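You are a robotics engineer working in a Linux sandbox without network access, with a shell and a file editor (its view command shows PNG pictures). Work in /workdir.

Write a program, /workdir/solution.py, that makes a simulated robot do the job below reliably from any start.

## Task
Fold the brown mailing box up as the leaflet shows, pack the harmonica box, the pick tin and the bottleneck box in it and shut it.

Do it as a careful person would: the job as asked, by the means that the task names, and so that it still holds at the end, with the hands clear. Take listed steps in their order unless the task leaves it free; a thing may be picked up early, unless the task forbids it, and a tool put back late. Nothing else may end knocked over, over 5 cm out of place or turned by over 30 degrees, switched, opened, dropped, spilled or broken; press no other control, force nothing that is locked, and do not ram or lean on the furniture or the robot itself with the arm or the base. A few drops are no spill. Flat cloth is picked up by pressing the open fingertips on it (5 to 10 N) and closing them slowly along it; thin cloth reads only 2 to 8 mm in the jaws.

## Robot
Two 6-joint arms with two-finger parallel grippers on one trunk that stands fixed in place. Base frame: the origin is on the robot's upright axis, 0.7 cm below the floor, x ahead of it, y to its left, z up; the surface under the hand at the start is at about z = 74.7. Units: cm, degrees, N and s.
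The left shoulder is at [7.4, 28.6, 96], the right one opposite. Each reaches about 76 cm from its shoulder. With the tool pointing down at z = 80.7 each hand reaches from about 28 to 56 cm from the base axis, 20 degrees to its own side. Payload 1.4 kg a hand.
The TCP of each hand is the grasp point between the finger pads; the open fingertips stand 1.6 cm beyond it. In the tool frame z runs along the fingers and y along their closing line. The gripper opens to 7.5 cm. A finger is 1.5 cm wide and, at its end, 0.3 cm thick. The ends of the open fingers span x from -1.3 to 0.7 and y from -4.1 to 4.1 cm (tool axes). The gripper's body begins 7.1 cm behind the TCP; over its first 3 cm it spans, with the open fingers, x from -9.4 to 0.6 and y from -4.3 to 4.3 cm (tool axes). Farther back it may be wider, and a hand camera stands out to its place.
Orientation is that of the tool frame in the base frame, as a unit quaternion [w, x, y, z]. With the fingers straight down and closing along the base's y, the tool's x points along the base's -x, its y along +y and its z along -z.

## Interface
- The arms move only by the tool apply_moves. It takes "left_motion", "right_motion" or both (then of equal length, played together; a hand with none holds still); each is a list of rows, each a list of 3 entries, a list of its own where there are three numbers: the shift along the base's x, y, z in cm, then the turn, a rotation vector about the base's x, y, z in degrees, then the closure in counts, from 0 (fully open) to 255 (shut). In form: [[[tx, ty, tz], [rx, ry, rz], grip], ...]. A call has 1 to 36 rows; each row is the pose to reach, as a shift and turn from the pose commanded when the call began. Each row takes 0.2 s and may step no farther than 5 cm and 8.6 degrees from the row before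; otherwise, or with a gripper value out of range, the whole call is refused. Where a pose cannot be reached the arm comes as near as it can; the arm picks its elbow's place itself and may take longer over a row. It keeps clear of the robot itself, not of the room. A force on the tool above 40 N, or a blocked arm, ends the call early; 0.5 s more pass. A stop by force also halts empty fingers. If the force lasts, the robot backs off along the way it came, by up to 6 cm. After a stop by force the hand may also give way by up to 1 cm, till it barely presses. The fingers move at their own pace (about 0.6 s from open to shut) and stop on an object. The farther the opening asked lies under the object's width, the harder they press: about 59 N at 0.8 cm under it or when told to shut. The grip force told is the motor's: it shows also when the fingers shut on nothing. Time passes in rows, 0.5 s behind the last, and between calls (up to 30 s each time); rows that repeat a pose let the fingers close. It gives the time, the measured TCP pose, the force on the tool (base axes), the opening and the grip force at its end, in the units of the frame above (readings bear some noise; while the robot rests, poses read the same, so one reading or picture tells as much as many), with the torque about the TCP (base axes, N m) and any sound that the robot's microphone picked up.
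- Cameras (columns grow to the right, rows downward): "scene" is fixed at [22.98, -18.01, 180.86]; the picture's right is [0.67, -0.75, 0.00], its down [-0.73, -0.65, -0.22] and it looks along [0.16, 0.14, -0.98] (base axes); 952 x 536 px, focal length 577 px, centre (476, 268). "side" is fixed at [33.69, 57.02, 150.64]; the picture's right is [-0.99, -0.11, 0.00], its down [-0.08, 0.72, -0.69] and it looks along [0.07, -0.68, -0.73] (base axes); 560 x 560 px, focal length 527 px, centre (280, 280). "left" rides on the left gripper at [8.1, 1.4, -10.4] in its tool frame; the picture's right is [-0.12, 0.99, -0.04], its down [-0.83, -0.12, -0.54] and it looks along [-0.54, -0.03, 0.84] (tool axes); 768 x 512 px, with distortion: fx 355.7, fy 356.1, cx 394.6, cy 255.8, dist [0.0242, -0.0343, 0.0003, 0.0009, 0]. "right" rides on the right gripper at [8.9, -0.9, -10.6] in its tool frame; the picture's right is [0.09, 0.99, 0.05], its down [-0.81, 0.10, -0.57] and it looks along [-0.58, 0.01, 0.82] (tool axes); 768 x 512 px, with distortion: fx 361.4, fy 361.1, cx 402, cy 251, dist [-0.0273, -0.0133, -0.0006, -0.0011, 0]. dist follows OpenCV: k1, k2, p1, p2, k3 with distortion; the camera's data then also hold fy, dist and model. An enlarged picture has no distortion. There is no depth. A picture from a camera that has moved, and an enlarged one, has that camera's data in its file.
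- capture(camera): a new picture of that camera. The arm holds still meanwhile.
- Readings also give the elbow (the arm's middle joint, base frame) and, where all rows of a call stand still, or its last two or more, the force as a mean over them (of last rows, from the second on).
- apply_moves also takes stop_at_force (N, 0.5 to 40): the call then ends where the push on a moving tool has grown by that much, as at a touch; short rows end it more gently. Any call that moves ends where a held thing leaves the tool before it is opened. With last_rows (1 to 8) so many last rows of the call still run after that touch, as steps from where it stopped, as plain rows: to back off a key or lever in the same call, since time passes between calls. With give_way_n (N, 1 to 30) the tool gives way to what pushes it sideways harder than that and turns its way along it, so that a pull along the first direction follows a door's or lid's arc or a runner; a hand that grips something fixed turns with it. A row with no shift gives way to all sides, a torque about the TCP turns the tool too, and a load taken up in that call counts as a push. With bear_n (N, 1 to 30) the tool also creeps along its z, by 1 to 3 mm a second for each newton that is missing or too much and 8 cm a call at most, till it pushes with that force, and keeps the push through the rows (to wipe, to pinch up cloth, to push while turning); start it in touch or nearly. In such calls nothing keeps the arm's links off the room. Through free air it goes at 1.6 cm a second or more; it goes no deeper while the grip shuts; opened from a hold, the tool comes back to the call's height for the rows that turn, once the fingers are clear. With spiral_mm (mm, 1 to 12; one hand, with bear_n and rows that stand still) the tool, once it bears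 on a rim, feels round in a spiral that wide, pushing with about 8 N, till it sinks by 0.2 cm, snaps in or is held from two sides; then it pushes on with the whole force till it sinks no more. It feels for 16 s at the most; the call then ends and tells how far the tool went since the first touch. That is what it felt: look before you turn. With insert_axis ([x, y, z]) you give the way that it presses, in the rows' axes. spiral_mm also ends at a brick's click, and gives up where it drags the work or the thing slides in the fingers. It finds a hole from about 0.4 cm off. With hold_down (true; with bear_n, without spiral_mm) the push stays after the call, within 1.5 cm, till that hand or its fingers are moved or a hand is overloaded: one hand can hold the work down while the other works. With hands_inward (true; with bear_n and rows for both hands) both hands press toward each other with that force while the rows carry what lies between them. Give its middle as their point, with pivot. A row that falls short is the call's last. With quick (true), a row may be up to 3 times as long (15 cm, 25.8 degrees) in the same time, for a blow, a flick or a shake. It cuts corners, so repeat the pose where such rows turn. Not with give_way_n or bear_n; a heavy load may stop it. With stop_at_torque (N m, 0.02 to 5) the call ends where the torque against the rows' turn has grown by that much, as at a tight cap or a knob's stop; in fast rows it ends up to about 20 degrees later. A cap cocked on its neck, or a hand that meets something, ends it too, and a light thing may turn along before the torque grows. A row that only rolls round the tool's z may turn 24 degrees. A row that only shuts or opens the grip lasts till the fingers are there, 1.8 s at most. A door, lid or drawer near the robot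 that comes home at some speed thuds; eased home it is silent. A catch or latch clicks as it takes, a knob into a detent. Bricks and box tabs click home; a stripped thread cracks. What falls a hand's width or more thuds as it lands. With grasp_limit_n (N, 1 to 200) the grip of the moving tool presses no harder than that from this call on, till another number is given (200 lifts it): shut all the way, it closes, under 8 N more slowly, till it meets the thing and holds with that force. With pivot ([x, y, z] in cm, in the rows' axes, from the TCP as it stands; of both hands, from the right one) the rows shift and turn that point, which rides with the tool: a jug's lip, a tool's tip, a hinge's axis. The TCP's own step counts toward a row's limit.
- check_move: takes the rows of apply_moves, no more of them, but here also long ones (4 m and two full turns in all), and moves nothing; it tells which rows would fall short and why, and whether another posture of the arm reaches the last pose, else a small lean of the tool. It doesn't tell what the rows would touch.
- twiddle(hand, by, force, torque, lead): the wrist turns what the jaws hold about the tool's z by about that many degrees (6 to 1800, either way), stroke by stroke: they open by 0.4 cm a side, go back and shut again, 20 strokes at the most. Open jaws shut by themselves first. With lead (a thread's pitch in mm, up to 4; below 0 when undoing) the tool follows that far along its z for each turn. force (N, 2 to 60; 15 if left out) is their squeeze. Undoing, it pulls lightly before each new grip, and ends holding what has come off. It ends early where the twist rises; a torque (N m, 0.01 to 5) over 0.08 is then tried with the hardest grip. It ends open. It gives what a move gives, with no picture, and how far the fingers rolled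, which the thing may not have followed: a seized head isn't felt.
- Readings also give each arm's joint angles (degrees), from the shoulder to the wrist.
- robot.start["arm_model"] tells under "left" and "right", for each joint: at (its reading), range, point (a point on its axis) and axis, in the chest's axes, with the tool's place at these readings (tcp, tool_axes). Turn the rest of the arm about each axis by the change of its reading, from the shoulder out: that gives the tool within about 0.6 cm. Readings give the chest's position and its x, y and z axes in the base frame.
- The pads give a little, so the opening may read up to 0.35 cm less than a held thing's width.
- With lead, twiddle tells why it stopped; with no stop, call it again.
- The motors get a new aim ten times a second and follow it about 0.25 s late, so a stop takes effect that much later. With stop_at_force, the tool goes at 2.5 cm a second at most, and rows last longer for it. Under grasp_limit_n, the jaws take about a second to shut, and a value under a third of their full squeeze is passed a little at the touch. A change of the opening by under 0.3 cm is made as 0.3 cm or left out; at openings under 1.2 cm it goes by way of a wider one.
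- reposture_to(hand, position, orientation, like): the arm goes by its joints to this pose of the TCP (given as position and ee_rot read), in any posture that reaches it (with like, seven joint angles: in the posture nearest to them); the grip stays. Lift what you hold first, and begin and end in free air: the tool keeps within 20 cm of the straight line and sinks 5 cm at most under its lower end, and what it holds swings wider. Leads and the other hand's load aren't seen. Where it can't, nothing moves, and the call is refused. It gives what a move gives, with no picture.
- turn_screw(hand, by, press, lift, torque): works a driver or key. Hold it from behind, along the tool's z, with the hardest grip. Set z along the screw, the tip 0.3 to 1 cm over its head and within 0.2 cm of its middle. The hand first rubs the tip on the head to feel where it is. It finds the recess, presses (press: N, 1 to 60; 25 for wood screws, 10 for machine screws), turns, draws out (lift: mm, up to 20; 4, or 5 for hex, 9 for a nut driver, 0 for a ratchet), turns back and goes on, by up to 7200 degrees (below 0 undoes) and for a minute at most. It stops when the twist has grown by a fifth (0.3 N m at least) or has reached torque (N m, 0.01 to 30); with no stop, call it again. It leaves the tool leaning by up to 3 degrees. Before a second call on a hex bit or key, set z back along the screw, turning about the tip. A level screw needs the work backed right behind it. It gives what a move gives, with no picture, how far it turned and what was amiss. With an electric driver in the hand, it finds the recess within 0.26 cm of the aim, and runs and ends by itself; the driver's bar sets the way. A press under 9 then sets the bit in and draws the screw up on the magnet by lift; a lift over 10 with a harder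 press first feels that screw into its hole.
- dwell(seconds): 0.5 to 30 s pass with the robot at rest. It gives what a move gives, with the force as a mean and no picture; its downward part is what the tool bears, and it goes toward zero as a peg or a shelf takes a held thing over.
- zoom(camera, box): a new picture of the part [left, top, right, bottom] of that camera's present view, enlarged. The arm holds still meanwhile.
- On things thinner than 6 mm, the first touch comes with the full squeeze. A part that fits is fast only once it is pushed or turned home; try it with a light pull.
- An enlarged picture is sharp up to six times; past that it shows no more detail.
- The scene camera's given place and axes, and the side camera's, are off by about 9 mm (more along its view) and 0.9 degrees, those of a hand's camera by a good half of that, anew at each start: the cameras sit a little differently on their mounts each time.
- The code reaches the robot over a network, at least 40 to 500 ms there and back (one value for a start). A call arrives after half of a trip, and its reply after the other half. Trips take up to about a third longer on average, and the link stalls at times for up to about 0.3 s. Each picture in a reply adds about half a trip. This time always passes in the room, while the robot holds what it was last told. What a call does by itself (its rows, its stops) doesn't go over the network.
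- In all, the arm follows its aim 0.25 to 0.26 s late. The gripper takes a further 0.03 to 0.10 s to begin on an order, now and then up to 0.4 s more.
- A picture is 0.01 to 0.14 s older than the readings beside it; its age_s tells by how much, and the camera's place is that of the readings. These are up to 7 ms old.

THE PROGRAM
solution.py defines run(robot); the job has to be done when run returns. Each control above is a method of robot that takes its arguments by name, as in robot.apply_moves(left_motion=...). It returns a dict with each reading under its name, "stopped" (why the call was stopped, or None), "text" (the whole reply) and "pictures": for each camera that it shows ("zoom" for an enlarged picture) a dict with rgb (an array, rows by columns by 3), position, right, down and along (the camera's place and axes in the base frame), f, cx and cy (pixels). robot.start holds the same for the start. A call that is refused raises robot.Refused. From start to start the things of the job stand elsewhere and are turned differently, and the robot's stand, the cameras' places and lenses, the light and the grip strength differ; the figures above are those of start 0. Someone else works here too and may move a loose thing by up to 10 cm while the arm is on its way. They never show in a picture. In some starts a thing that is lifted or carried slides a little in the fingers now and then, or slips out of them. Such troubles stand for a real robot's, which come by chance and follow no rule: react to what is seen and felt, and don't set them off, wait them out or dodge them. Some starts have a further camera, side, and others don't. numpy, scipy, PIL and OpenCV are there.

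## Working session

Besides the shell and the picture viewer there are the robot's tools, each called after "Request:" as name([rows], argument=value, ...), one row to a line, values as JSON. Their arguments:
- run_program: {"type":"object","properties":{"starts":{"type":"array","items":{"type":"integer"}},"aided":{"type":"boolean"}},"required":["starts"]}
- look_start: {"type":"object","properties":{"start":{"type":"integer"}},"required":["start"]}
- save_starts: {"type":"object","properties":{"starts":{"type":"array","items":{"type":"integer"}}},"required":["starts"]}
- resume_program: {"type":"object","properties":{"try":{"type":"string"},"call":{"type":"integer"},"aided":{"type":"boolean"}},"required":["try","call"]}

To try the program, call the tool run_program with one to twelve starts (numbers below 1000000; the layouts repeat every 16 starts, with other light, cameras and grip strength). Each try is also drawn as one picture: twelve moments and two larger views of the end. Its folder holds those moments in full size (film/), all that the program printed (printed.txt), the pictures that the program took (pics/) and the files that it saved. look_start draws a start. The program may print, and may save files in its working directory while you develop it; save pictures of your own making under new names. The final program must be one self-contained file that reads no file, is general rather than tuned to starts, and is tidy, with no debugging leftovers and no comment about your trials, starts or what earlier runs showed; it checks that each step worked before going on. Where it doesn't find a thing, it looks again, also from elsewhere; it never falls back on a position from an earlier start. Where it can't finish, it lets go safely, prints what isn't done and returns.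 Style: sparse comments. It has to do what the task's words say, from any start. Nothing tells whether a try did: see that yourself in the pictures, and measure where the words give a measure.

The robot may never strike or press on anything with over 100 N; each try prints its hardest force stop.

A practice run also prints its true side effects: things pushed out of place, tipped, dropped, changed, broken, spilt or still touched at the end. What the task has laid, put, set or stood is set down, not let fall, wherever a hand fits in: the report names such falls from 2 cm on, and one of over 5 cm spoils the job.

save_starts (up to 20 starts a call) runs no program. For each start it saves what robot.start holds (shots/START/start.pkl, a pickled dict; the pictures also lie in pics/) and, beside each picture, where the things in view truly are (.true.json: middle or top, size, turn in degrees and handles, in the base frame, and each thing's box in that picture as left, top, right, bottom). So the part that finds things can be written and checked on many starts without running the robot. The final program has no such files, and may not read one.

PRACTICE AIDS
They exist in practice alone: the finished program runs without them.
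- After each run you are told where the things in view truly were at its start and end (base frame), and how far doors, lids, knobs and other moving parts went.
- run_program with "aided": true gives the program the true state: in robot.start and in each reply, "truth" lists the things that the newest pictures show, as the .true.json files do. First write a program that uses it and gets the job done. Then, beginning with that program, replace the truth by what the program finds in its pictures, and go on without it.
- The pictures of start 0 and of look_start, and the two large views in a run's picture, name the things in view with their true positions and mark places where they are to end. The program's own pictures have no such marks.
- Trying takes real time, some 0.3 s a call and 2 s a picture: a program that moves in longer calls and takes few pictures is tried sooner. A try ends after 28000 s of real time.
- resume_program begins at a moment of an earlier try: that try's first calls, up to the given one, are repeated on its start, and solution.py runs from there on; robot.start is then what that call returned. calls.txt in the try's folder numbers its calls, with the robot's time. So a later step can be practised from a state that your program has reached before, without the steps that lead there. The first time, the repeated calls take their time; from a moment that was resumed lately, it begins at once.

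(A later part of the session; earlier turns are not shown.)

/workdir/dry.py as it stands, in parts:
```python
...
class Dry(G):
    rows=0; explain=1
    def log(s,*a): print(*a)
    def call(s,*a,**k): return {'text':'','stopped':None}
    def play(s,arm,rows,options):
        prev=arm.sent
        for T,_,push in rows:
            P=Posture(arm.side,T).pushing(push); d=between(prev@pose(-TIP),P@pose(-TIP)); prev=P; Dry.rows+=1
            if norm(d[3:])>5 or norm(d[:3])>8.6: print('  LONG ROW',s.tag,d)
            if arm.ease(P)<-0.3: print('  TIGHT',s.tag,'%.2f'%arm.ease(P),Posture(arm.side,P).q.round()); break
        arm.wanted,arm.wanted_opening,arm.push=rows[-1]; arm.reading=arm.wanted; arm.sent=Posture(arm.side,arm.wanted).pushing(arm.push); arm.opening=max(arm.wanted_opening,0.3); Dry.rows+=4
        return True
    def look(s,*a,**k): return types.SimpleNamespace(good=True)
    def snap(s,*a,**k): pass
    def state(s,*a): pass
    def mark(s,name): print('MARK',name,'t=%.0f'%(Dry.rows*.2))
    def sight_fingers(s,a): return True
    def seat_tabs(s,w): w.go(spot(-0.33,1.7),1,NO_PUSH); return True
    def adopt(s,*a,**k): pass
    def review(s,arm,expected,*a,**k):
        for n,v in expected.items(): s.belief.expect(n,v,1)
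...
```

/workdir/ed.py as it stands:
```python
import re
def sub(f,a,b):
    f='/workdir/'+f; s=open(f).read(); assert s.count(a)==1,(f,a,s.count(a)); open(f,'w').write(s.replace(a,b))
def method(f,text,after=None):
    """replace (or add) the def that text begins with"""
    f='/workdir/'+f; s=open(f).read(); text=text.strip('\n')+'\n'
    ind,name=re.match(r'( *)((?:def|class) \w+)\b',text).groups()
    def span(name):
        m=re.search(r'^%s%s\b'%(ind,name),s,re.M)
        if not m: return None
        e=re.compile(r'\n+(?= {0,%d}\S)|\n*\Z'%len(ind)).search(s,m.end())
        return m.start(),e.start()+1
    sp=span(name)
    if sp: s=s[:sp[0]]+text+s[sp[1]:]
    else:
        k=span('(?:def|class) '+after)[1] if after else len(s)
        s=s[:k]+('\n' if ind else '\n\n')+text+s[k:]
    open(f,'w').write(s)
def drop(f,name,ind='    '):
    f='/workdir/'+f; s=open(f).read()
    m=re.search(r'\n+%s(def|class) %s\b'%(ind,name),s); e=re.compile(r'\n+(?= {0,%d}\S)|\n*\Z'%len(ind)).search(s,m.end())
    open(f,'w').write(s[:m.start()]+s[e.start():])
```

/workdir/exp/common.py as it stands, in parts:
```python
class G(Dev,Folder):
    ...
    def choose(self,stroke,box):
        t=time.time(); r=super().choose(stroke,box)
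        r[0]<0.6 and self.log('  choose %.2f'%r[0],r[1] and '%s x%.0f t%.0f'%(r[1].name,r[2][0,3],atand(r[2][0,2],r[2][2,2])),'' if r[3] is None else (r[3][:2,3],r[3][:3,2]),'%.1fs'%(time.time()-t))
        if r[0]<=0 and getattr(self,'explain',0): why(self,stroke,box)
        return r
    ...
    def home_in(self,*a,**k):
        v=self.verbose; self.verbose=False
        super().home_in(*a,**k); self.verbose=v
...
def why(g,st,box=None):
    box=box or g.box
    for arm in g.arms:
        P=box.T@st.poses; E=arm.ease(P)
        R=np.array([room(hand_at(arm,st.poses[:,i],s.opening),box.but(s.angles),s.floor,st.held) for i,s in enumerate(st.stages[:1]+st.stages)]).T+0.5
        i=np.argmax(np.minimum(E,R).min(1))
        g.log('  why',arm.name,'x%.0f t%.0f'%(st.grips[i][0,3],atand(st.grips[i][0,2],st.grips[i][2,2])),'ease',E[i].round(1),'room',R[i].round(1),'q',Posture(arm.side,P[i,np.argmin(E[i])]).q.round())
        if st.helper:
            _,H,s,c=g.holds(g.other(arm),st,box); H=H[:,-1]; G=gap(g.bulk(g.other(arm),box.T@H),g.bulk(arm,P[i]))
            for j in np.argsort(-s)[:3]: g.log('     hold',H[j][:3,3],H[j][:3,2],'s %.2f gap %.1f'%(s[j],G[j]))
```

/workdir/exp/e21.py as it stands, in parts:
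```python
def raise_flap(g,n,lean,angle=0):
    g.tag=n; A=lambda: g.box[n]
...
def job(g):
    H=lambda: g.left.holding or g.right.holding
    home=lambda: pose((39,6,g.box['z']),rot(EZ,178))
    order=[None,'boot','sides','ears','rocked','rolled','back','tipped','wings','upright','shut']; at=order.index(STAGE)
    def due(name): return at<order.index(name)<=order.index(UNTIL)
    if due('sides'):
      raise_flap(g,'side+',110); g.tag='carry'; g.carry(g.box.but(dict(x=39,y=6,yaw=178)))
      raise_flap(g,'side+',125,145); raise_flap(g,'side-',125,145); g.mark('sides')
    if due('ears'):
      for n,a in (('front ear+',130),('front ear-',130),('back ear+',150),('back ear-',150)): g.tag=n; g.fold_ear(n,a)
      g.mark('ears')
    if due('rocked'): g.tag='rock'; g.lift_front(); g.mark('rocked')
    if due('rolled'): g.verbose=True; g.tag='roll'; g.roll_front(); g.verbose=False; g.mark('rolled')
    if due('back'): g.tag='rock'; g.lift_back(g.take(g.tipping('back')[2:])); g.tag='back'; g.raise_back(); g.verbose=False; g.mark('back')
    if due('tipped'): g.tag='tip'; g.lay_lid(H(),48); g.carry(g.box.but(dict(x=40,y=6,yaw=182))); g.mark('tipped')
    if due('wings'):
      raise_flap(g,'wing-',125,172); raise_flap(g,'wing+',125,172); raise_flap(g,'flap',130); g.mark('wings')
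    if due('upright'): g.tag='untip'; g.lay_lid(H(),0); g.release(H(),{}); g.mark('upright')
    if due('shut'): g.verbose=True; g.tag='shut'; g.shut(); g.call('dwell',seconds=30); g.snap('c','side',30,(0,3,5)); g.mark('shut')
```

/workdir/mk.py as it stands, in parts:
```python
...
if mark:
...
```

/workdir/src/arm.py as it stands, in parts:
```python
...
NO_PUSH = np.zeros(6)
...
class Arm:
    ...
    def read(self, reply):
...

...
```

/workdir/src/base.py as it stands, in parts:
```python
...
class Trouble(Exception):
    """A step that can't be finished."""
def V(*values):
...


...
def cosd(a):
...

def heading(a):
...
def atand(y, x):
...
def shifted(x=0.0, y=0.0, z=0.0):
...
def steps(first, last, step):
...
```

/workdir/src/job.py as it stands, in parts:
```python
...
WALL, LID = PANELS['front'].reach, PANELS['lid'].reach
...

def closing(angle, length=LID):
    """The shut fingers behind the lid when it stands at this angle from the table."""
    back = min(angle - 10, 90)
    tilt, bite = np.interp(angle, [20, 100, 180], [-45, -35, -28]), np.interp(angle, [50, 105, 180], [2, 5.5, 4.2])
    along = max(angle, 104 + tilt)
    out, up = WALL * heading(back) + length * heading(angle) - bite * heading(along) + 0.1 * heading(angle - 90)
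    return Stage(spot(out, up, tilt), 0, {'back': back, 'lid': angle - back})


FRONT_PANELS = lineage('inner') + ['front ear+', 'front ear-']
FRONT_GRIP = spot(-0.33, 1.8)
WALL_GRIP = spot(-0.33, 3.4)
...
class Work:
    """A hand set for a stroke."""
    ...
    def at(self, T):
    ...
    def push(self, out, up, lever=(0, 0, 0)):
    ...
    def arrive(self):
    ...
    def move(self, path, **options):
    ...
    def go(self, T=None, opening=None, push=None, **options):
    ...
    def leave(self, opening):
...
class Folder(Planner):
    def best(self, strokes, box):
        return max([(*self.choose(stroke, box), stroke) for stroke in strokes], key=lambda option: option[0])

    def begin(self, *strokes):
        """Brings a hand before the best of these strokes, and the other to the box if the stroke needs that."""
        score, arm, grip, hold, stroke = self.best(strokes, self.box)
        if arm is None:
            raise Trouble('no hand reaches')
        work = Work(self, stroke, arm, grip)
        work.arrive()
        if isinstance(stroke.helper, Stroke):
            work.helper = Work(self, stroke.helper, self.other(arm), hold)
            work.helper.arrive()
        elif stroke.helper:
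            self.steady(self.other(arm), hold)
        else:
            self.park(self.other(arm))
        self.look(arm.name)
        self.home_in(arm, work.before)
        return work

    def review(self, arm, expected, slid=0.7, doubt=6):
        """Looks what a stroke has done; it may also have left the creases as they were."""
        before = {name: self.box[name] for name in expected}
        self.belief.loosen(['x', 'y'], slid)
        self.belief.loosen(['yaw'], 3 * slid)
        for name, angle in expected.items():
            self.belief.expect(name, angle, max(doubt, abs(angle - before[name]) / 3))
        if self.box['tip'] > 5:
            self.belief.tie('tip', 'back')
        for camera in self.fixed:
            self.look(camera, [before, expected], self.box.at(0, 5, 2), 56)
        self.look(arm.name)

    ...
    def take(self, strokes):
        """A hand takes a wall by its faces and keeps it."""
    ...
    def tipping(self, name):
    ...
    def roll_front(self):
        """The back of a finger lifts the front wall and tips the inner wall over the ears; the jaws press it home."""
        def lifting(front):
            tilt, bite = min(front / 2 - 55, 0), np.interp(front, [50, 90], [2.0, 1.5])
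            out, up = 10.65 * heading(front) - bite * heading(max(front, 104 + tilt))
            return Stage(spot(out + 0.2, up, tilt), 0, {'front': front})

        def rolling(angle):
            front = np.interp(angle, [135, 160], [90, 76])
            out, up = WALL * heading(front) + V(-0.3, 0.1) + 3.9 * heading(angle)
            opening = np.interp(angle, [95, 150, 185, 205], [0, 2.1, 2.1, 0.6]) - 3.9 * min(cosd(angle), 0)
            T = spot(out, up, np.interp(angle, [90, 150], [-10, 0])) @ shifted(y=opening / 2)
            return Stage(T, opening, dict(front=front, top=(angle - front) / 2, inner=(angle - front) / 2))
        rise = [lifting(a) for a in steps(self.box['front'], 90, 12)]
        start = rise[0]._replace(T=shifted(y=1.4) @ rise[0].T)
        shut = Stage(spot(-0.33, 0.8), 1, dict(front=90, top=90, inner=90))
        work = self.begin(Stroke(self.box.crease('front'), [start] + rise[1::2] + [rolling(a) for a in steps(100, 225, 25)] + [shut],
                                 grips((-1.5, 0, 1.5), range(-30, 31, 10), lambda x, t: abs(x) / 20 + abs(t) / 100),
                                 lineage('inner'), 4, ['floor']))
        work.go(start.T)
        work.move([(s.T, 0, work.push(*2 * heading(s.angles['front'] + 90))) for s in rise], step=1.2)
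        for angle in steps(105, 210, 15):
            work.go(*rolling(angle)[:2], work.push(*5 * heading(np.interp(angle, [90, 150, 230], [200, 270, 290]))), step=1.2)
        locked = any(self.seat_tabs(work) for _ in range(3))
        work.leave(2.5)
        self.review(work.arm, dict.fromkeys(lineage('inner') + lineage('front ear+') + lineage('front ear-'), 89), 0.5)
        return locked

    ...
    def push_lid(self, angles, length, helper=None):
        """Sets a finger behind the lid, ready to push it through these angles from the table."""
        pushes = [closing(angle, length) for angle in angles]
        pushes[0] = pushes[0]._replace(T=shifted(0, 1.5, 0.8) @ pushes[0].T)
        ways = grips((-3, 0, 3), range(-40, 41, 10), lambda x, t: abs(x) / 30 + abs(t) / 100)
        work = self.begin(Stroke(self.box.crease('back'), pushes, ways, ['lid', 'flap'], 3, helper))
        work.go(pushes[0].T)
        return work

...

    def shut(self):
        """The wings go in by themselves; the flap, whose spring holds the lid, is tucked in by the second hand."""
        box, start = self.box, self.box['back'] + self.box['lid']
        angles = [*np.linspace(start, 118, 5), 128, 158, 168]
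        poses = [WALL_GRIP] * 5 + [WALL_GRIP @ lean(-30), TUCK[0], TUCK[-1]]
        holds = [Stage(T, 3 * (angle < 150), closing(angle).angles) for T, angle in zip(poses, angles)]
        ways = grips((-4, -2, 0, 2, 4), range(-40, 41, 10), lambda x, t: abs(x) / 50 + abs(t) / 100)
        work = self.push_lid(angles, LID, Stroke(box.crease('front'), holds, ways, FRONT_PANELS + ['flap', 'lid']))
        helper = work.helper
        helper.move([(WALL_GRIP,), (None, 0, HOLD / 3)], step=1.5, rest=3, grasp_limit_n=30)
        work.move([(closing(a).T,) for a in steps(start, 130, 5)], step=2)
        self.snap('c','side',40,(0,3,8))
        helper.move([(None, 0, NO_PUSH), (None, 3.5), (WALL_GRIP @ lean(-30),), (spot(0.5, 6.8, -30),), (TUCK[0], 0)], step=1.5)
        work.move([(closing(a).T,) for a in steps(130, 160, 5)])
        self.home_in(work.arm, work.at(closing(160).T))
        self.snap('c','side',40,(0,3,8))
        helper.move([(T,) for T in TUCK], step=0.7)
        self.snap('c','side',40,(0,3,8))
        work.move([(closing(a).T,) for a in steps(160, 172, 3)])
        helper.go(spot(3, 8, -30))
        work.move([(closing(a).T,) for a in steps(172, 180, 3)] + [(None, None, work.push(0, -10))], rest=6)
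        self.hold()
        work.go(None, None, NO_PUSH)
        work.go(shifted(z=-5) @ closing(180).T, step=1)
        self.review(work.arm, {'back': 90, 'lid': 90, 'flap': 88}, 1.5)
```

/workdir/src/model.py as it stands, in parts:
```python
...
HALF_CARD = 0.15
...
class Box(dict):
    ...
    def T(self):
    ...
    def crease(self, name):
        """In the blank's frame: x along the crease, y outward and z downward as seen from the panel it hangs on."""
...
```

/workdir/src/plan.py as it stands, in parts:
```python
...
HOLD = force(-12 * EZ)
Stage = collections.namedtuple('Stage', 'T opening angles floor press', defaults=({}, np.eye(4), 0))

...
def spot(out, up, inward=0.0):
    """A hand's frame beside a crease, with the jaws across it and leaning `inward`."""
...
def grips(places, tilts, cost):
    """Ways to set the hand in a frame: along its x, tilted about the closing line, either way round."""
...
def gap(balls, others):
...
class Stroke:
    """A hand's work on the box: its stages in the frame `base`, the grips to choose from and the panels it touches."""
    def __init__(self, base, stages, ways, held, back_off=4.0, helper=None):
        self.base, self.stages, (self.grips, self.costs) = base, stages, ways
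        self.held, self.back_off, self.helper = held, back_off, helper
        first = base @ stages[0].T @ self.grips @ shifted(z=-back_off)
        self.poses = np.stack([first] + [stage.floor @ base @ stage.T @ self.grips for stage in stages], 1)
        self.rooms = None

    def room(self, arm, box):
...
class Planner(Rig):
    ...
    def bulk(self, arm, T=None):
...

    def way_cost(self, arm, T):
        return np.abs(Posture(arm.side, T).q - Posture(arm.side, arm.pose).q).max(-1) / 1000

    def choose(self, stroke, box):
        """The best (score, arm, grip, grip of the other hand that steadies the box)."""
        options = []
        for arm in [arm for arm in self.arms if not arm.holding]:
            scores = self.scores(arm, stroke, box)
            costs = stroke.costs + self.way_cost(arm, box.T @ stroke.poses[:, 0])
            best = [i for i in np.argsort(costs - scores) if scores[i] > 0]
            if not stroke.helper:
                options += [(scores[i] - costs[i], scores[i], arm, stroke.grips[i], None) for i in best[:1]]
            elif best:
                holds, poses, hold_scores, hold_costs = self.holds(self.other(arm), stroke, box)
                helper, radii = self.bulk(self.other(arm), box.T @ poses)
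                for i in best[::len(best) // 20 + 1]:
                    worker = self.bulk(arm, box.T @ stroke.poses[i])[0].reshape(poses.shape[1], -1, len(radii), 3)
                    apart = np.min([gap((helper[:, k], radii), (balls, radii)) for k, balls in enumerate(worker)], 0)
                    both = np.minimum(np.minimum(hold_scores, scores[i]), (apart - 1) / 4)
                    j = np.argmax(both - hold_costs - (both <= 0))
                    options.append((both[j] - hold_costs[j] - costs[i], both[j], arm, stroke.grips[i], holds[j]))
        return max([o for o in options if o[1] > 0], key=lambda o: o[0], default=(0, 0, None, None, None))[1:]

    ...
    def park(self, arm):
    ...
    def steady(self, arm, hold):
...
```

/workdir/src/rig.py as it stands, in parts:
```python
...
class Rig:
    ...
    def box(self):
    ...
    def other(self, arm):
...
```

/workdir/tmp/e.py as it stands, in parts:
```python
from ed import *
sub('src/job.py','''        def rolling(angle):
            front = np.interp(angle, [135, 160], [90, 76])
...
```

```bash
cd /workdir && cat > tmp/p.py <<'E'
from ed import *
sub('src/plan.py',"if not arm.holding]:","if not arm.holding and stroke.only in (None, arm)]:")
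sub('src/plan.py',"        self.rooms = None\n","        self.rooms = self.only = None\n")
method('src/job.py','''
    def take_for_lid(self):
        """The hand on the front's side takes the box, which leaves the lid to the other."""
        strokes = self.tipping('back')
        for stroke in strokes:
            stroke.only = self.left if cosd(self.box['yaw']) < 0 else self.right
        return self.take(strokes)
''',after='seat_tabs')
sub('exp/e21.py',"g.take(g.tipping('back')[2:])","g.take_for_lid()")
E
./py tmp/p.py; python3 mk.py -m 075:rolled exp/common.py "UNTIL='shut'" exp/e21.py; ./py dry.py 7 | grep -v "why right"
```

```text
/workdir/runs/075_start7 MARK rolled 275
== 7
  choose 0.00 None  0.0s
  why left x7 t-45 ease [ 3.3  2.5  2.5  1.5  0.5 -0.6] room [ 2.9 -0.4 -0.4 -0.4 -0.4 -0.4] q [ -30.   53.   46.   87.   -8. -121.]
  choose 0.11 left x0 t-45  0.0s
MARK back t=39
MARK tipped t=44
  choose 0.04 right x0 t0  0.0s
  choose 0.00 None  0.0s
  why left x-4 t30 ease [-4.  -4.1  0.9] room [-0.1 -0.4 -0.5] q [-72.  91.  14.  69. -30. 108.]
TROUBLE flap no hand reaches
```

```bash
cd /workdir && sed -i "s/if r\[0\]<=0 and getattr(self,'explain',0)/if r[0]<=0.2 and getattr(self,'explain',0)/; s/^    for arm in g.arms:\$/    for arm in [a for a in g.arms if not a.holding and st.only in (None,a)]:/" exp/common.py && python3 mk.py -m 075:rolled exp/common.py "UNTIL='shut'" exp/e21.py; ./py dry.py 7
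```

```text
/workdir/runs/075_start7 MARK rolled 275
== 7
  choose 0.00 None  0.0s
  why left x7 t-45 ease [ 3.3  2.5  2.5  1.5  0.5 -0.6] room [ 2.9 -0.4 -0.4 -0.4 -0.4 -0.4] q [ -30.   53.   46.   87.   -8. -121.]
  choose 0.11 left x0 t-45  0.0s
  why left x0 t-45 ease [0.1 1.6 1.5 1.4 1.9 1.3] room [3.4 1.5 1.7 1.7 1.7 1.7] q [-38.   6. 155. -20. -25. -28.]
MARK back t=39
MARK tipped t=44
  choose 0.04 right x0 t0  0.0s
  why right x-4 t0 ease [3.4 3.2 3.2] room [3.3 1.7 1.2] q [ 21.  44. 102.  46.  30.  22.]
  choose 0.00 None  0.0s
  why right x-4 t0 ease [3.6 3.2 3.1] room [3.8 1.8 2.7] q [27. 50. 94. 56. 36. 31.]
TROUBLE flap no hand reaches
```

```bash
cd /workdir && cat > tmp/dbg.py <<'E'
_w=why
def why(g,st,box=None):
    _w(g,st,box); print({k:round(v) for k,v in g.box.items()}); print(g.box.T@st.base)
E
python3 mk.py -m 075:rolled exp/common.py "UNTIL='shut'" exp/e21.py tmp/dbg.py; ./py dry.py 7 | tail -8; grep -n "tipped" exp/e21.py | tail -1
```

```text
/workdir/runs/075_start7 MARK rolled 275
  choose 0.00 None  0.0s
  why right x-4 t0 ease [3.6 3.2 3.1] room [3.8 1.8 2.7] q [27. 50. 94. 56. 36. 31.]
{'x': 40, 'y': 6, 'z': 74, 'yaw': 182, 'tip': 48, 'front': 89, 'top': 79, 'inner': 100, 'back': 48, 'lid': 0, 'flap': 12, 'side+': 85, 'front ear+': 86, 'back ear+': 89, 'wing+': 93, 'side-': 88, 'front ear-': 86, 'back ear-': 86, 'wing-': 93}
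[[  1.     0.03   0.    41.1 ]
 [  0.03  -1.    -0.   -25.54]
 [  0.    -0.    -1.    73.74]
 [  0.     0.     0.     1.  ]]
TROUBLE flap no hand reaches
22:    if due('tipped'): g.tag='tip'; g.lay_lid(H(),48); g.carry(g.box.but(dict(x=40,y=6,yaw=182))); g.mark('tipped')
```

```bash
cd /workdir && cat > tmp/p.py <<'E'
from ed import *
method('src/plan.py','''
    def options(self, stroke, box):
        """The best grips for a stroke; where it needs a helper, each with the best hold of the other hand."""
        for arm in [arm for arm in self.arms if not arm.holding and stroke.only in (None, arm)]:
            scores = self.scores(arm, stroke, box)
            costs = stroke.costs + self.way_cost(arm, box.T @ stroke.poses[:, 0])
            best = [i for i in np.argsort(costs - scores) if scores[i] > 0]
            if best and not stroke.helper:
                yield Option(scores[best[0]], costs[best[0]], stroke, arm, stroke.grips[best[0]], None)
            elif best:
                holds, poses, hold_scores, hold_costs = self.holds(self.other(arm), stroke, box)
                helper, radii = self.bulk(self.other(arm), box.T @ poses)
                for i in best[::len(best) // 20 + 1]:
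                    worker = self.bulk(arm, box.T @ stroke.poses[i])[0].reshape(poses.shape[1], -1, len(radii), 3)
                    apart = np.min([gap((helper[:, k], radii), (balls, radii)) for k, balls in enumerate(worker)], 0)
                    both = np.minimum(np.minimum(hold_scores, scores[i]), (apart - 1) / 4)
                    j = np.argmax(both - hold_costs - (both <= 0))
                    yield Option(both[j], hold_costs[j] + costs[i], stroke, arm, stroke.grips[i], holds[j])
''',after='way_cost')
method('src/plan.py','''
    def choose(self, strokes, box):
        options = [option for stroke in strokes for option in self.options(stroke, box) if option.score > 0]
        return max(options, key=lambda o: o.score - o.cost - (o.score < FAIR), default=Option(0, 0, None, None, None, None))
''')
sub('src/plan.py',"Stage = collections","FAIR = 0.25\nOption = collections.namedtuple('Option', 'score cost stroke arm grip hold')\nStage = collections")
drop('src/job.py','begin')
method('src/job.py','''
    def begin(self, *strokes):
        """Brings a hand before the best of these strokes, and the other to the box if the stroke needs that."""
        _, _, stroke, arm, grip, hold = self.choose(strokes, self.box)
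        if arm is None:
            raise Trouble('no hand reaches')
        work = Work(self, stroke, arm, grip)
        work.arrive()
        if isinstance(stroke.helper, Stroke):
            work.helper = Work(self, stroke.helper, self.other(arm), hold)
            work.helper.arrive()
        elif stroke.helper:
            self.steady(self.other(arm), hold)
        else:
            self.park(self.other(arm))
        self.look(arm.name)
        self.home_in(arm, work.before)
        return work
''',after='best')
s=open('src/job.py').read(); a=s.index('    def best('); b=s.index('    def begin('); open('src/job.py','w').write(s[:a]+s[b:])
sub('src/job.py',"""            stroke.only = self.left""","""            stroke.costs = stroke.costs + (stroke.poses[:, -1] @ V(0, 0, -15, 1))[:, 1] / 30
            stroke.only = self.left""")
s=open('exp/common.py').read(); a=s.index('    def choose('); b=s.index('    def review(')
open('exp/common.py','w').write(s[:a]+'''    def choose(self,strokes,box):
        t=time.time(); r=super().choose(strokes,box)
        if box!=self.box: return r
        (r.score<0.6 or getattr(self,'explain',0)>1) and self.log('  choose %s %.2f'%(self.tag,r.score),r.arm and '%s %s x%.0f t%.0f'%(r.stroke.held[0],r.arm.name,r.grip[0,3],atand(r.grip[0,2],r.grip[2,2])),'' if r.hold is None else (r.hold[:2,3],r.hold[:3,2]))
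        if r.score<=0 and getattr(self,'explain',0):
            for st in strokes: why(self,st,box)
        return r
'''+s[b:])
sub('exp/e21.py',"raise_flap(g,'flap',130)","raise_flap(g,'flap',106)")
sub('dry.py','explain=1','explain=2')
E
./py tmp/p.py; python3 mk.py -m 075:rolled exp/common.py "UNTIL='shut'" exp/e21.py; ./py dry.py 7
```

```text
/workdir/runs/075_start7 MARK rolled 275
== 7
  choose rock 1.00 side+ left x-3 t36 
  choose back 1.00 lid right x0 t0 
MARK back t=39
MARK tipped t=44
  choose wing- 1.00 wing- right x0 t0 
  choose wing- 1.00 wing- right x0 t0 
  choose wing- 1.00 wing- right x0 t0 
  choose wing+ 0.85 wing+ right x4 t0 
  choose wing+ 1.00 wing+ right x4 t0 
  choose wing+ 0.91 wing+ right x4 t-10 
  choose flap 0.14 flap right x-2 t0 
  choose flap 1.00 flap right x0 t0 
MARK wings t=163
MARK upright t=169
  choose shut 0.73 lid right x-3 t0 (array([-4.,  0.]), array([0., 0., 1.]))
MARK shut t=201
```

```bash
cd /workdir && sed -i "s/raise_flap(g,'wing-',125,172); raise_flap(g,'wing+',125,172); raise_flap(g,'flap',106);/raise_flap(g,'flap',106); raise_flap(g,'wing-',125,172); raise_flap(g,'wing+',125,172);/" exp/e21.py; python3 mk.py -m 075:rolled exp/common.py "UNTIL='shut'" exp/e21.py; ./py dry.py 7 | grep -v " 1.00 "
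```

```text
/workdir/runs/075_start7 MARK rolled 275
== 7
MARK back t=39
MARK tipped t=44
  choose flap 0.65 flap right x4 t0 
  choose wing- 0.74 wing- right x2 t0 
  choose wing+ 0.64 wing+ right x2 t7 
  choose wing+ 0.94 wing+ right x4 t0 
MARK wings t=168
MARK upright t=173
  choose shut 0.73 lid right x-3 t0 (array([-4.,  0.]), array([0., 0., 1.]))
MARK shut t=209
```

Request:
resume_program(try="075_start7", call=275, aided=true)

```text
start 7: the program ran to its end; ended at 948 s after 171 calls; force stops 0; side effects: none; picture: runs/077_start7/film.png
truly, at the start (base frame, cm): brown mailing box middle [36.7, 19.4, 73.7], turned 170.0 degrees; harmonica box middle [66.9, 11.5, 75.8], turned 157.0 degrees; brown mailing box inside top [36.7, 19.2, 73.9], turned 170.0 degrees; pick tin middle [66.4, 4.9, 75.6], turned 166.0 degrees; bottleneck box middle [61.2, -2.2, 76.0], turned 83.0 degrees; teal band t-shirt middle [32.4, -41.2, 76.7], its own corners (two of the hem, then the upper outer ends) [[24.5, -41.4, 73.7], [31.7, -40.8, 73.7], [37.0, -51.3, 73.7], [27.2, -33.4, 73.7]], the middle of its top edge [40.7, -43.8, 74.1], 20% lying open; brown mailing box right side middle [25.6, 21.2, 73.7], turned to 0.0 degrees (shut 90.0, open 0.0); brown mailing box front wall middle [38.7, 30.9, 73.7], turned to -0.0 degrees (shut 90.0, open 0.0); brown mailing box right front ear middle [27.6, 32.8, 73.7], turned to -0.0 degrees (shut 90.0, open 0.0); brown mailing box wall top middle [39.1, 33.8, 73.7], turned to -0.0 degrees (shut 90.0, open 0.0); brown mailing box inner wall middle [39.6, 36.6, 73.7], turned to 0.0 degrees (shut 90.0, open 0.0); brown mailing box back wall middle [34.7, 7.8, 73.7], turned to -0.0 degrees (shut 90.0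, open 0.0); brown mailing box right back ear middle [23.7, 9.7, 73.7], turned to 0.0 degrees (shut 90.0, open 0.0); brown mailing box left side middle [47.8, 17.5, 73.7], turned to 0.0 degrees (shut 90.0, open 0.0); brown mailing box left front ear middle [49.7, 29.1, 73.7], turned to -0.0 degrees (shut 90.0, open 0.0); brown mailing box left back ear middle [45.8, 6.0, 73.7], turned to 0.0 degrees (shut 90.0, open 0.0)
truly, at the end (base frame, cm): brown mailing box middle [41.5, 35.9, 73.7], turned 178.0 degrees; harmonica box middle [67.0, 11.4, 75.8], turned 158.0 degrees; brown mailing box inside top [41.5, 35.7, 73.9], turned 178.0 degrees; pick tin middle [66.6, 4.8, 75.6], turned 167.0 degrees; bottleneck box middle [61.5, -2.4, 76.0], turned 84.0 degrees; brown mailing box lid middle [40.9, 16.3, 82.6], turned to 14.1 degrees (shut 90.0, open 0.0); brown mailing box left lid wing middle [48.8, 17.2, 84.2], turned to 96.9 degrees (shut 90.0, open 0.0); brown mailing box lid flap middle [40.7, 10.6, 90.8], turned to 54.5 degrees (shut 90.0, open 0.0); brown mailing box back wall middle [41.1, 24.5, 75.1], turned to 31.4 degrees (shut 90.0, open 0.0); brown mailing box right lid wing middle [32.2, 17.8, 84.1], turned to 75.3 degrees (shut 90.0, open 0.0); brown mailing box left back ear middle [47.1, 26.7, 76.3], turned to 86.6 degrees (shut 90.0, open 0.0); brown mailing box right back ear middle [35.4, 27.2, 76.3], turned to 88.7 degrees (shut 90.0, open 0.0); brown mailing box left side middle [50.2, 35.6, 76.3], turned to 88.7 degrees (shut 90.0, open 0.0); brown mailing box right side middle [32.8, 36.2, 76.3], turned to 88.6 degrees (shut 90.0, open 0.0); order board middle [64.1, 5.3, 74.0], turned -26.0 degrees; brown mailing box wall top middle [41.8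, 44.7, 78.9], turned to 79.3 degrees (shut 90.0, open 0.0)
truly, parts that move: brown mailing box right side turns from 90 (shut) to 0 (open) degrees: 0 at the start, 0 to 89.9 on the way, 88.6 at the end; brown mailing box front wall turns from 90 (shut) to 0 (open) degrees: -0 at the start, -0 to 89.8 on the way, 89.5 at the end; brown mailing box right front ear turns from 90 (shut) to 0 (open) degrees: -0 at the start, -0 to 89.6 on the way, 89.6 at the end; brown mailing box wall top turns from 90 (shut) to 0 (open) degrees: -0 at the start, -0 to 80 on the way, 79.3 at the end; brown mailing box inner wall turns from 90 (shut) to 0 (open) degrees: 0 at the start, 0 to 100.4 on the way, 99.7 at the end; brown mailing box back wall turns from 90 (shut) to 0 (open) degrees: -0 at the start, -0 to 88.2 on the way, 31.4 at the end; brown mailing box right back ear turns from 90 (shut) to 0 (open) degrees: 0 at the start, 0 to 90 on the way, 88.7 at the end; brown mailing box left side turns from 90 (shut) to 0 (open) degrees: 0 at the start, 0 to 88.7 on the way, 88.7 at the end
```

```bash
cd /workdir && ./lg | cut -c1-170
```

```text
runs/077_start7
   [279] left 0.47
[288] rock R sup: box 38.0 6.9 180 (-0.1 +0.1 -0.1 -1) BE-=86 BE+=88 B=21 L=-1 
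  ADOPT ['top', 'inner']
[301] back R sup: box 38.0 6.9 180 (-0.2 +0.0 -0.1 -1) BE+=89 B=38 FL=1 
MARK back 302
[306] tip R sup: box 37.9 6.9 180 TILT47 (-0.1 -0.0 -0.0 -1) BE+=88 B=48 FL=1 
[310] tip R sup: box 39.6 5.7 -179 TILT47 (-0.2 -0.1 +0.0 +0) BE+=88 B=47 FL=1 
MARK tipped 311
[322] flap R sup: box 39.7 5.7 -179 TILT47 (-0.2 -0.1 +0.1 +0) BE+=88 B=47 FL=20 
   [336] right 0.43
[336] flap R sup: box 39.7 5.8 -178 TILT47 (-0.1 -0.1 +0.1 -1) BE+=88 B=47 FL=55(70) 
  ADOPT ['flap']
[347] wing- R sup: box 39.9 5.4 -179 TILT46 (-0.2 +0.0 +0.0 -0) BE-=86 BE+=88 B=46 W-=17 FL=55 
[362] wing- R sup: box 39.8 5.4 -179 TILT46 (-0.2 +0.0 +0.0 -0) BE-=86 BE+=88 B=46 W-=65 FL=55 
   [372] side 0.49
[373] wing- R sup: box 39.8 5.4 -179 TILT46 (-0.2 -0.0 +0.0 -0) BE-=86 BE+=88 B=46 W-=97 FL=55 
  choose wing+ 0.41 wing+ right x0 t0 
[385] wing+ R sup: box 39.8 5.2 -180 TILT46 (-0.3 +0.1 +0.1 +0) BE+=88 B=46 W-=97 W+=12 FL=55 
   [398] side 0.47
[399] wing+ R sup: box 39.8 5.3 -179 TILT46 (-0.2 +0.0 +0.1 -1) BE+=88 B=46 W-=97 W+=65 FL=55 
   [406] scene 0.49
   [407] side 0.33 BAD
[408] wing+ R sup: box 40.0 5.0 -178 TILT45 (-0.3 -0.1 +0.0 +0) BE+=88 B=45 W-=97 W+=77(83) FL=55 
  ADOPT ['wing+']
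MARK wings 409
[413] untip R sup: box 39.8 5.1 -177 (-0.3 -0.0 +0.0 -0) BE+=88 B=17 L=-3 W-=97 W+=77 FL=55 
   [418] left 0.45
[418] untip R sup: box 39.8 5.1 -177 (-0.3 -0.0 +0.0 -0) BE+=88 L=-3 W-=97 W+=77 FL=55 
MARK upright 419
[424] shut :   | L[-4.1 -8.7 7.9] F[-5 2 1] w3.0 | R[3.0 31.5 2.3] F[4 -2 2] w0.0
[425] shut :  I=100 | L[-3.9 -9.0 3.0] F[-1 1 1] w0.9 | R[3.0 31.6 2.3] F[1 -0 0] w0.0
[426] shut :  BE+=90 L=36 | L[-3.9 -9.0 3.0] F[-1 1 1] w0.9 | R[3.1 1.8 14.7] F[3 3 0] w0.0
[427] c snap:  BE+=90 L=36 W-=97 W+=77 FL=55 | L[-3.9 -9.0 3.0] F[-1 1 1] w0.9 | R[3.1 1.8 14.7] F[3 3 0] w0.0
[428] c :  T=79 I=100 L=35 | L[-3.7 -11.6 7.8] F[7 -0 0] w1.5 | R[3.1 1.8 14.7] F[2 2 0] w0.0
[429] c : box 41.8 18.9 169 (-2.2 -13.8 +0.0 +14) BE-=88 BE+=89 B=69 L=23 W+=75 | L[-4.0 -11.7 7.9] F[-1 -0 -0] w0.0 | R[2.7 -3.0 10.6] F[2 2 1] w0.0
[432] c snap: box 41.8 27.8 178 (-2.2 -22.7 +0.0 +5) BE-=87 BE+=89 T=79 I=100 B=44 L=19 W-=97 W+=75 FL=54 | L[-4.0 -11.7 7.9] F[-1 0 1] w0.0 | R[3.2 -2.6 9.4] F[-1 0 0] w
[433] c : box 42.0 27.4 177 (-2.4 -22.3 +0.0 +6) B=39 L=27 | L[-4.2 -7.4 6.6] F[2 -2 1] w0.0 | R[3.2 -2.6 9.3] F[0 1 -0] w0.0
[434] c snap: box 42.0 27.4 177 (-2.4 -22.3 +0.0 +6) BE-=87 BE+=89 T=79 I=100 B=39 L=27 W-=97 W+=75 FL=54 | L[-4.2 -7.4 6.6] F[2 -2 1] w0.0 | R[3.2 -2.6 9.3] F[0 1 -0] w0
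[435] c : box 42.7 27.9 178 (-3.1 -22.8 -0.0 +5) B=31 L=38 W-=98 | L[-4.2 -7.6 6.6] F[-4 -2 -1] w0.0 | R[2.1 -3.5 8.7] F[2 5 6] w0.0
[436] c : box 42.3 29.9 179 (-2.7 -24.8 +0.0 +4) B=41 L=19 W-=97 | L[-4.0 -12.2 7.9] F[-4 1 -2] w0.0 | R[2.4 -3.8 8.5] F[2 2 2] w0.0
[437] c : box 41.5 35.9 178 (-1.9 -30.8 +0.0 +5) B=31 L=14 | L[-4.0 -12.2 7.9] F[-1 0 -0] w0.0 | R[4.5 -0.7 1.3] F[-1 -0 1] w0.0
[439] c : box 41.5 35.9 178 (-1.9 -30.8 +0.0 +5)  | L[-4.0 -12.2 7.9] F[-1 0 0] w0.0 | R[3.0 -3.6 4.8] F[2 1 -2] w0.0
[440] c : box 41.5 35.9 178 (-1.9 -30.8 +0.0 +5)  | L[-4.0 -12.2 7.9] F[-1 -0 -0] w0.0 | R[3.0 -3.8 9.8] F[-6 -5 -1] w0.0
   [441] scene 0.15 BAD
   [442] side 0.19 BAD
   [443] right 0.04 BAD
[443] c R sup: box 41.5 35.9 178 (-1.9 -30.8 +0.0 +5) BE-=87 BE+=89 T=79 B=31(90) L=14(90) W-=97 W+=75 FL=54(88) 
  ADOPT ['x', 'y', 'back', 'lid', 'flap']
[445] c snap:  BE-=87 BE+=89 T=79 B=31 L=14 W-=97 W+=75 FL=54 | L[-0.7 18.5 7.9] F[-1 0 -1] w0.0 | R[6.3 26.9 9.8] F[-1 -0 -1] w0.0
MARK shut 446
```

```bash
cd /workdir && cat > tmp/p.py <<'E'
from ed import *
method('src/job.py','''
def closing(angle, length=LID):
    """A finger behind the lid when that stands at this angle from the table. Past upright the other one backs the box."""
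    back = min(angle - np.interp(angle, [20, 60], [0, 10]), 90)
    tilt, opening = np.interp(angle, [20, 100], [-45, -35]), np.interp(angle, [100, 120], [0, 7.4])
    bite = np.interp(angle, [50, 100, 125], [2, 5.5, 8.6]) if angle < 125 else length + np.interp(angle, [150, 157], [5, 5.8]) / cosd(angle)
    along = max(angle, 104 + tilt)
    out, up = WALL * heading(back) + length * heading(angle) - bite * heading(along) + 0.2 * heading(angle - 90)
    return Stage(spot(out, up, tilt) @ shifted(y=opening / 2), opening, {'back': back, 'lid': angle - back})
''')
method('src/job.py','''
def tucking(angle, flap):
    """Fingertips on the lid's flap, seen from the front crease."""
    out, up = V(-18.3, WALL + HALF_CARD) + LID * heading(180 - angle) + 2.8 * heading(187 - angle - flap)
    return spot(out, up, -30)
''',after='closing')
s=open('src/job.py').read(); s=re.sub(r'TUCK = .*\n','',s); open('src/job.py','w').write(s)
method('src/job.py','''
    def shut(self):
        """The wings go in by themselves; the flap, whose spring holds the lid, is tucked in by the second hand."""
        start, flap = self.box['back'] + self.box['lid'], self.box['flap']
        angles = [*np.linspace(start, 125, 6), 156, 158, 169]
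        poses = [WALL_GRIP] * 6 + [shifted(z=-2) @ tucking(156, flap), tucking(158, flap), tucking(169, 99)]
        holds = [Stage(T, 3 * (angle < 100), closing(angle).angles) for T, angle in zip(poses, angles)]
        ways = grips((-3, -1.5, 0, 1.5, 3), range(-40, 41, 10), lambda x, t: abs(x) / 20 + abs(t) / 100)
        work = self.push_lid(angles, LID, Stroke(self.box.crease('front'), holds, ways, FRONT_PANELS + ['flap', 'lid']))
        helper = work.helper
        helper.move([(WALL_GRIP,), (None, 0, HOLD / 3)], step=1.5, rest=3, grasp_limit_n=30)
        work.move([closing(a)[:2] for a in steps(start, 125, 4)], step=2)
        self.snap('c','side',40,(0,3,8))
        helper.move([(None, 0, NO_PUSH), (None, 2.5), (spot(-0.3, 6.3, -10),), (spot(6, 6.5, -30), 0)], step=1.5)
        work.move([closing(a)[:2] for a in steps(125, 157, 4)])
        self.home_in(work.arm, work.at(closing(157).T))
        self.snap('c','side',40,(0,3,8))
        helper.move([(spot(4, 13, -30),), (poses[-3],)])
        self.home_in(helper.arm, helper.at(poses[-3]))
        helper.move([(tucking(162, flap),)], step=0.7)
        self.snap('c','side',40,(0,3,8))
        helper.move([(tucking(160, a), 0, helper.push(-4 * (a - flap) / (102 - flap), -1)) for a in steps(flap + 10, 102, 8)], step=0.7)
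        self.snap('c','side',40,(0,3,8))
        helper.go(tucking(170, 100), step=0.7)
        work.go(closing(173).T)
        self.snap('c','side',40,(0,3,8))
        helper.go(spot(3, 7.5, -30), 0, NO_PUSH)
        work.go(closing(180).T, None, work.push(0, -14), rest=4)
        self.hold()
        work.leave(None)
        self.review(work.arm, {'back': 90, 'lid': 90, 'flap': 88}, 1.5)
''')
sub('src/job.py',"ways = grips((-3, 0, 3), range(-40, 41, 10), lambda x, t: abs(x) / 30 + abs(t) / 100)","ways = grips((-1.5, 0, 1.5), range(-40, 41, 10), lambda x, t: abs(x) / 20 + abs(t) / 100)")
E
./py tmp/p.py; python3 mk.py -m 077:upright exp/common.py "UNTIL='shut'" exp/e21.py; ./py dry.py 7; ./py mv.py 400 405 077;  ./py mv.py 363 370 077
```

```text
/workdir/runs/077_start7 MARK upright 419
== 7
  choose shut 1.00 lid right x0 t0 (array([0., 0.]), array([0.17, 0.  , 0.98]))
MARK shut t=40
400 wing+ 26 w7.51/7.5 [ 32.78 -24.13  79.95] miss [-0.02 -0.11 -0.02] [-0.2 -0.1 -0.2] F [ 5. -0. -1.] q [ 14.  11. 131.  34. -11. -75.]
402 wing+ 5 w7.51/7.5 [ 32.95 -23.    74.47] miss [-0.11 -0.04 -0.  ] [-0.  -0.3  0. ] F [-2. -1.  0.] q [ 16.  22. 134.  20. -11. -73.]
403 wing+ 22 w3.16/3.2 [ 35.02 -23.27  74.38] miss [-0.52 -0.23  0.03] [-1.5  1.   0.4] F [-6.  1. 24.] q [ 11.  55.  85.  72. -16. -79.]
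404 wing+ 14 w3.35/3.2 [ 33.42 -23.24  73.98] miss [-1.96 -0.25 -0.29] [-0.5  4.3 -0.4] F [-0.  1. 12.] q [ 14.  27. 128.  26. -11. -74.]
405 wing+ 8 w3.24/3.2 [ 32.86 -22.8   79.35] miss [ 0.16  0.15 -0.07] [ 0.6 -0.1  0.1] F [ 3.  0. -1.] q [ 16.  13. 131.  32. -11. -73.]
363 wing- 1 w7.51/7.5 [ 47.43 -18.96  79.96] miss [-0.1  -0.2  -0.29] [-0.   0.5 -0.2] F [ 2. -0. -1.] q [  9.  39.  90.  50.  -1. 100.]
365 wing- 1 w7.51/7.5 [ 47.4  -18.7   80.06] miss [-0.21 -0.14 -0.48] [-0.1  0.6 -0. ] F [ 5.  0. -1.] q [  9.  39.  90.  50.  -1. 100.]
366 wing- 1 w7.51/7.5 [ 47.61 -18.77  80.36] miss [-0.12 -0.14 -0.36] [-0.   0.5 -0.2] F [-1.  0. -2.] q [  9.  39.  89.  51.  -1. 100.]
367 wing- 5 w7.51/7.5 [ 47.58 -18.77  75.03] miss [ 0.22 -0.01  0.35] [ 0.1 -0.4 -0.2] F [ 0. -0.  1.] q [  9.  44.  94.  40.  -1. 100.]
368 wing- 22 w3.16/3.2 [ 43.54 -19.39  74.08] miss [-0.26 -0.36 -0.46] [-0.8  1.2 -0.3] F [ 6. -1. 21.] q [ 13.  29. 142. -22.   6. 102.]
369 wing- 14 w3.24/3.2 [ 44.73 -19.35  74.05] miss [ 0.17 -0.45 -0.21] [-1.6 -0.8 -0.6] F [-1. -1. 11.] q [ 10.  41. 103.  35.   1. 101.]
370 wing- 8 w3.24/3.2 [ 47.84 -18.87  79.68] miss [ 0.09 -0.11  0.07] [-0.4 -0.5 -0. ] F [-6. -0.  0.] q [  9.  40.  90.  48.  -1. 100.]
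```

Request:
resume_program(try="077_start7", call=419, aided=true)

```text
start 7: the program ran to its end; ended at 956 s after 33 calls; force stops 0; side effects: wj box lid is still touched; picture: runs/078_start7/film.png
truly, at the start (base frame, cm): brown mailing box middle [36.7, 19.4, 73.7], turned 170.0 degrees; harmonica box middle [66.9, 11.5, 75.8], turned 157.0 degrees; brown mailing box inside top [36.7, 19.2, 73.9], turned 170.0 degrees; pick tin middle [66.4, 4.9, 75.6], turned 166.0 degrees; bottleneck box middle [61.2, -2.2, 76.0], turned 83.0 degrees; teal band t-shirt middle [32.4, -41.2, 76.7], its own corners (two of the hem, then the upper outer ends) [[24.5, -41.4, 73.7], [31.7, -40.8, 73.7], [37.0, -51.3, 73.7], [27.2, -33.4, 73.7]], the middle of its top edge [40.7, -43.8, 74.1], 20% lying open; brown mailing box right side middle [25.6, 21.2, 73.7], turned to 0.0 degrees (shut 90.0, open 0.0); brown mailing box front wall middle [38.7, 30.9, 73.7], turned to -0.0 degrees (shut 90.0, open 0.0); brown mailing box right front ear middle [27.6, 32.8, 73.7], turned to -0.0 degrees (shut 90.0, open 0.0); brown mailing box wall top middle [39.1, 33.8, 73.7], turned to -0.0 degrees (shut 90.0, open 0.0); brown mailing box inner wall middle [39.6, 36.6, 73.7], turned to 0.0 degrees (shut 90.0, open 0.0); brown mailing box back wall middle [34.7, 7.8, 73.7], turned to -0.0 degrees (shut 90.0, open 0.0); brown mailing box right back ear middle [23.7, 9.7, 73.7], turned to 0.0 degrees (shut 90.0, open 0.0); brown mailing box left side middle [47.8, 17.5, 73.7], turned to 0.0 degrees (shut 90.0, open 0.0); brown mailing box left front ear middle [49.7, 29.1, 73.7], turned to -0.0 degrees (shut 90.0, open 0.0); brown mailing box left back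 ear middle [45.8, 6.0, 73.7], turned to 0.0 degrees (shut 90.0, open 0.0)
truly, at the end (base frame, cm): brown mailing box middle [38.8, 16.5, 73.7], turned -176.0 degrees; harmonica box middle [67.0, 11.4, 75.8], turned 158.0 degrees; brown mailing box inside top [38.8, 16.3, 73.9], turned -176.0 degrees; pick tin middle [66.6, 4.8, 75.6], turned 167.0 degrees; bottleneck box middle [61.5, -2.4, 76.0], turned 84.0 degrees; brown mailing box lid middle [39.9, 0.1, 85.3], turned to 12.2 degrees (shut 90.0, open 0.0); brown mailing box wall top middle [38.2, 25.3, 78.9], turned to 79.4 degrees (shut 90.0, open 0.0); brown mailing box inner wall middle [38.3, 25.0, 76.4], turned to 99.7 degrees (shut 90.0, open 0.0); brown mailing box front wall middle [38.2, 25.7, 76.3], turned to 89.5 degrees (shut 90.0, open 0.0); brown mailing box left side middle [47.5, 17.1, 76.3], turned to 88.7 degrees (shut 90.0, open 0.0); brown mailing box back wall middle [39.5, 5.7, 75.7], turned to 49.9 degrees (shut 90.0, open 0.0); brown mailing box right side middle [30.1, 15.9, 76.3], turned to 88.7 degrees (shut 90.0, open 0.0); brown mailing box right front ear middle [32.5, 25.0, 76.3], turned to 89.6 degrees (shut 90.0, open 0.0); brown mailing box left lid wing middle [47.8, 2.2, 86.5], turned to 96.5 degrees (shut 90.0, open 0.0); brown mailing box right lid wing middle [31.2, 1.0, 86.5], turned to 76.5 degrees (shut 90.0, open 0.0); brown mailing box left back ear middle [45.3, 7.9, 76.3], turned to 86.8 degrees (shut 90.0, open 0.0)
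truly, parts that move: brown mailing box right side turns from 90 (shut) to 0 (open) degrees: 0 at the start, 0 to 89.9 on the way, 88.7 at the end; brown mailing box front wall turns from 90 (shut) to 0 (open) degrees: -0 at the start, -0 to 89.7 on the way, 89.5 at the end; brown mailing box right front ear turns from 90 (shut) to 0 (open) degrees: -0 at the start, -0 to 89.6 on the way, 89.6 at the end; brown mailing box wall top turns from 90 (shut) to 0 (open) degrees: -0 at the start, -0 to 80 on the way, 79.4 at the end; brown mailing box inner wall turns from 90 (shut) to 0 (open) degrees: 0 at the start, 0 to 100.4 on the way, 99.7 at the end; brown mailing box back wall turns from 90 (shut) to 0 (open) degrees: -0 at the start, -0 to 90.5 on the way, 49.9 at the end; brown mailing box right back ear turns from 90 (shut) to 0 (open) degrees: 0 at the start, 0 to 90 on the way, 88.6 at the end; brown mailing box left side turns from 90 (shut) to 0 (open) degrees: 0 at the start, 0 to 88.7 on the way, 88.7 at the end
```

```bash
cd /workdir && ./lg | cut -c1-190; python3 tools.py -t c -c 4 -H 330
```

```text
runs/078_start7
   [422] right 0.09 BAD
[425] shut : box 41.0 4.9 -167 (-1.5 +0.2 +0.0 -10) L=-2 | L[-0.7 -8.7 7.8] F[-0 -1 -1] w3.0 | R[-0.2 31.5 3.2] F[-1 0 1] w0.0
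[426] shut :  I=100 | L[-0.3 -8.8 2.9] F[-1 0 1] w0.9 | R[-0.1 31.5 3.2] F[-0 0 1] w0.0
[427] shut :  BE-=90 BE+=90 B=90 L=30 | L[-0.2 -8.9 2.8] F[-3 -1 3] w0.9 | R[-0.3 7.3 11.2] F[5 2 2] w7.4
[428] c snap:  BE-=90 BE+=90 B=90 L=30 W-=96 W+=76 | L[-0.2 -8.9 2.8] F[-3 -1 3] w0.9 | R[-0.3 7.3 11.2] F[5 2 2] w7.4
[429] c : box 39.0 12.5 -177 (+0.5 -7.4 +0.0 -0) BE-=88 T=79 I=100 B=70 L=16 | L[-0.2 -15.1 6.8] F[6 1 1] w0.0 | R[-0.3 7.3 11.2] F[1 1 1] w7.4
[430] c : box 38.7 15.7 -177 (+0.8 -10.6 +0.0 -0) BE-=87 BE+=89 B=56 L=14 | L[-0.3 -15.1 6.8] F[1 0 1] w0.0 | R[0.0 6.5 6.0] F[1 1 1] w7.4
[432] c snap: box 38.7 15.7 -177 (+0.8 -10.6 +0.0 -0) BE-=87 BE+=89 T=79 I=100 B=56 L=14 W-=96 W+=76 | L[-0.3 -15.1 6.8] F[1 1 0] w0.0 | R[-0.0 6.5 5.8] F[0 0 -0] w7.4
[433] c : box 38.7 15.8 -177 (+0.8 -10.7 +0.0 -0)  | L[0.1 -9.4 13.2] F[2 -0 -1] w0.0 | R[-0.0 6.5 5.8] F[0 1 0] w7.4
[435] c : box 38.7 15.8 -177 (+0.8 -10.7 +0.0 -0)  | L[-0.1 -9.6 9.7] F[-1 -1 0] w0.0 | R[-0.0 6.5 5.8] F[1 0 1] w7.4
[436] c snap: box 38.7 15.8 -177 (+0.8 -10.7 +0.0 -0) BE-=87 BE+=89 T=79 I=100 B=56 L=14 W-=96 W+=76 | L[-0.1 -9.6 9.7] F[-1 -1 0] w0.0 | R[-0.0 6.5 5.8] F[1 0 1] w7.4
[437] c : box 38.7 15.8 -177 (+0.8 -10.7 +0.0 -0)  | L[-0.2 -6.5 9.2] F[-5 0 -1] w0.0 | R[-0.0 6.5 5.8] F[0 1 1] w7.4
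[438] c snap: box 38.7 15.8 -177 (+0.8 -10.7 +0.0 -0) BE-=87 BE+=89 T=79 I=100 B=56 L=14 W-=96 W+=76 | L[-0.2 -6.5 9.2] F[-5 0 -1] w0.0 | R[-0.0 6.5 5.8] F[0 1 1] w7.4
[439] c : box 38.7 15.9 -177 (+0.8 -10.8 +0.0 -0)  | L[-0.2 -6.8 6.3] F[-0 0 0] w0.0 | R[-0.0 6.5 5.8] F[1 1 1] w7.4
[440] c : box 38.7 15.9 -177 (+0.8 -10.8 +0.0 -0) B=54 | L[-0.2 -6.8 6.3] F[-1 -0 0] w0.0 | R[-0.2 6.5 4.4] F[-1 1 0] w7.4
[441] c snap: box 38.7 15.9 -177 (+0.8 -10.8 +0.0 -0) BE-=87 BE+=89 T=79 I=100 B=54 L=14 W-=96 W+=76 | L[-0.2 -6.8 6.3] F[-1 -0 0] w0.0 | R[-0.2 6.5 4.4] F[-1 1 0] w7.4
[442] c : box 38.7 15.9 -177 (+0.8 -10.8 +0.0 -0)  | L[0.0 -12.1 7.5] F[-5 1 -1] w0.0 | R[-0.2 6.4 4.4] F[0 -0 1] w7.4
[443] c : box 38.7 16.0 -177 (+0.8 -10.9 +0.0 -0) B=47 L=12 | L[0.1 -12.1 7.5] F[-1 0 -1] w0.0 | R[0.6 7.8 1.9] F[-1 -0 13] w7.3
[445] c : box 38.8 16.5 -176 (+0.7 -11.4 +0.0 -1) B=50 | L[0.1 -12.1 7.5] F[-1 -0 -0] w0.0 | R[0.2 6.7 2.9] F[-5 -1 -2] w7.4
[446] c : box 38.8 16.5 -176 (+0.7 -11.4 +0.0 -1)  | L[0.1 -12.1 7.5] F[-1 0 -0] w0.0 | R[-0.1 8.1 5.5] F[-6 -2 -2] w7.4
   [447] scene 0.32 BAD
   [448] side 0.40
   [449] right 0.13 BAD
[449] c R sup: box 38.8 16.5 -176 (+0.1 -12.7 +0.0 -3) BE-=87 T=79 I=100 B=50(86) L=12(94) W-=96 W+=76 
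  ADOPT ['y', 'back', 'lid']
[451] c snap:  BE-=87 T=79 I=100 B=50 L=12 W-=96 W+=76 | L[0.0 -0.7 7.5] F[-1 0 -1] w0.0 | R[-0.7 19.5 5.4] F[-2 -1 -1] w7.4
MARK shut 452
/workdir/runs/078_start7 9
```

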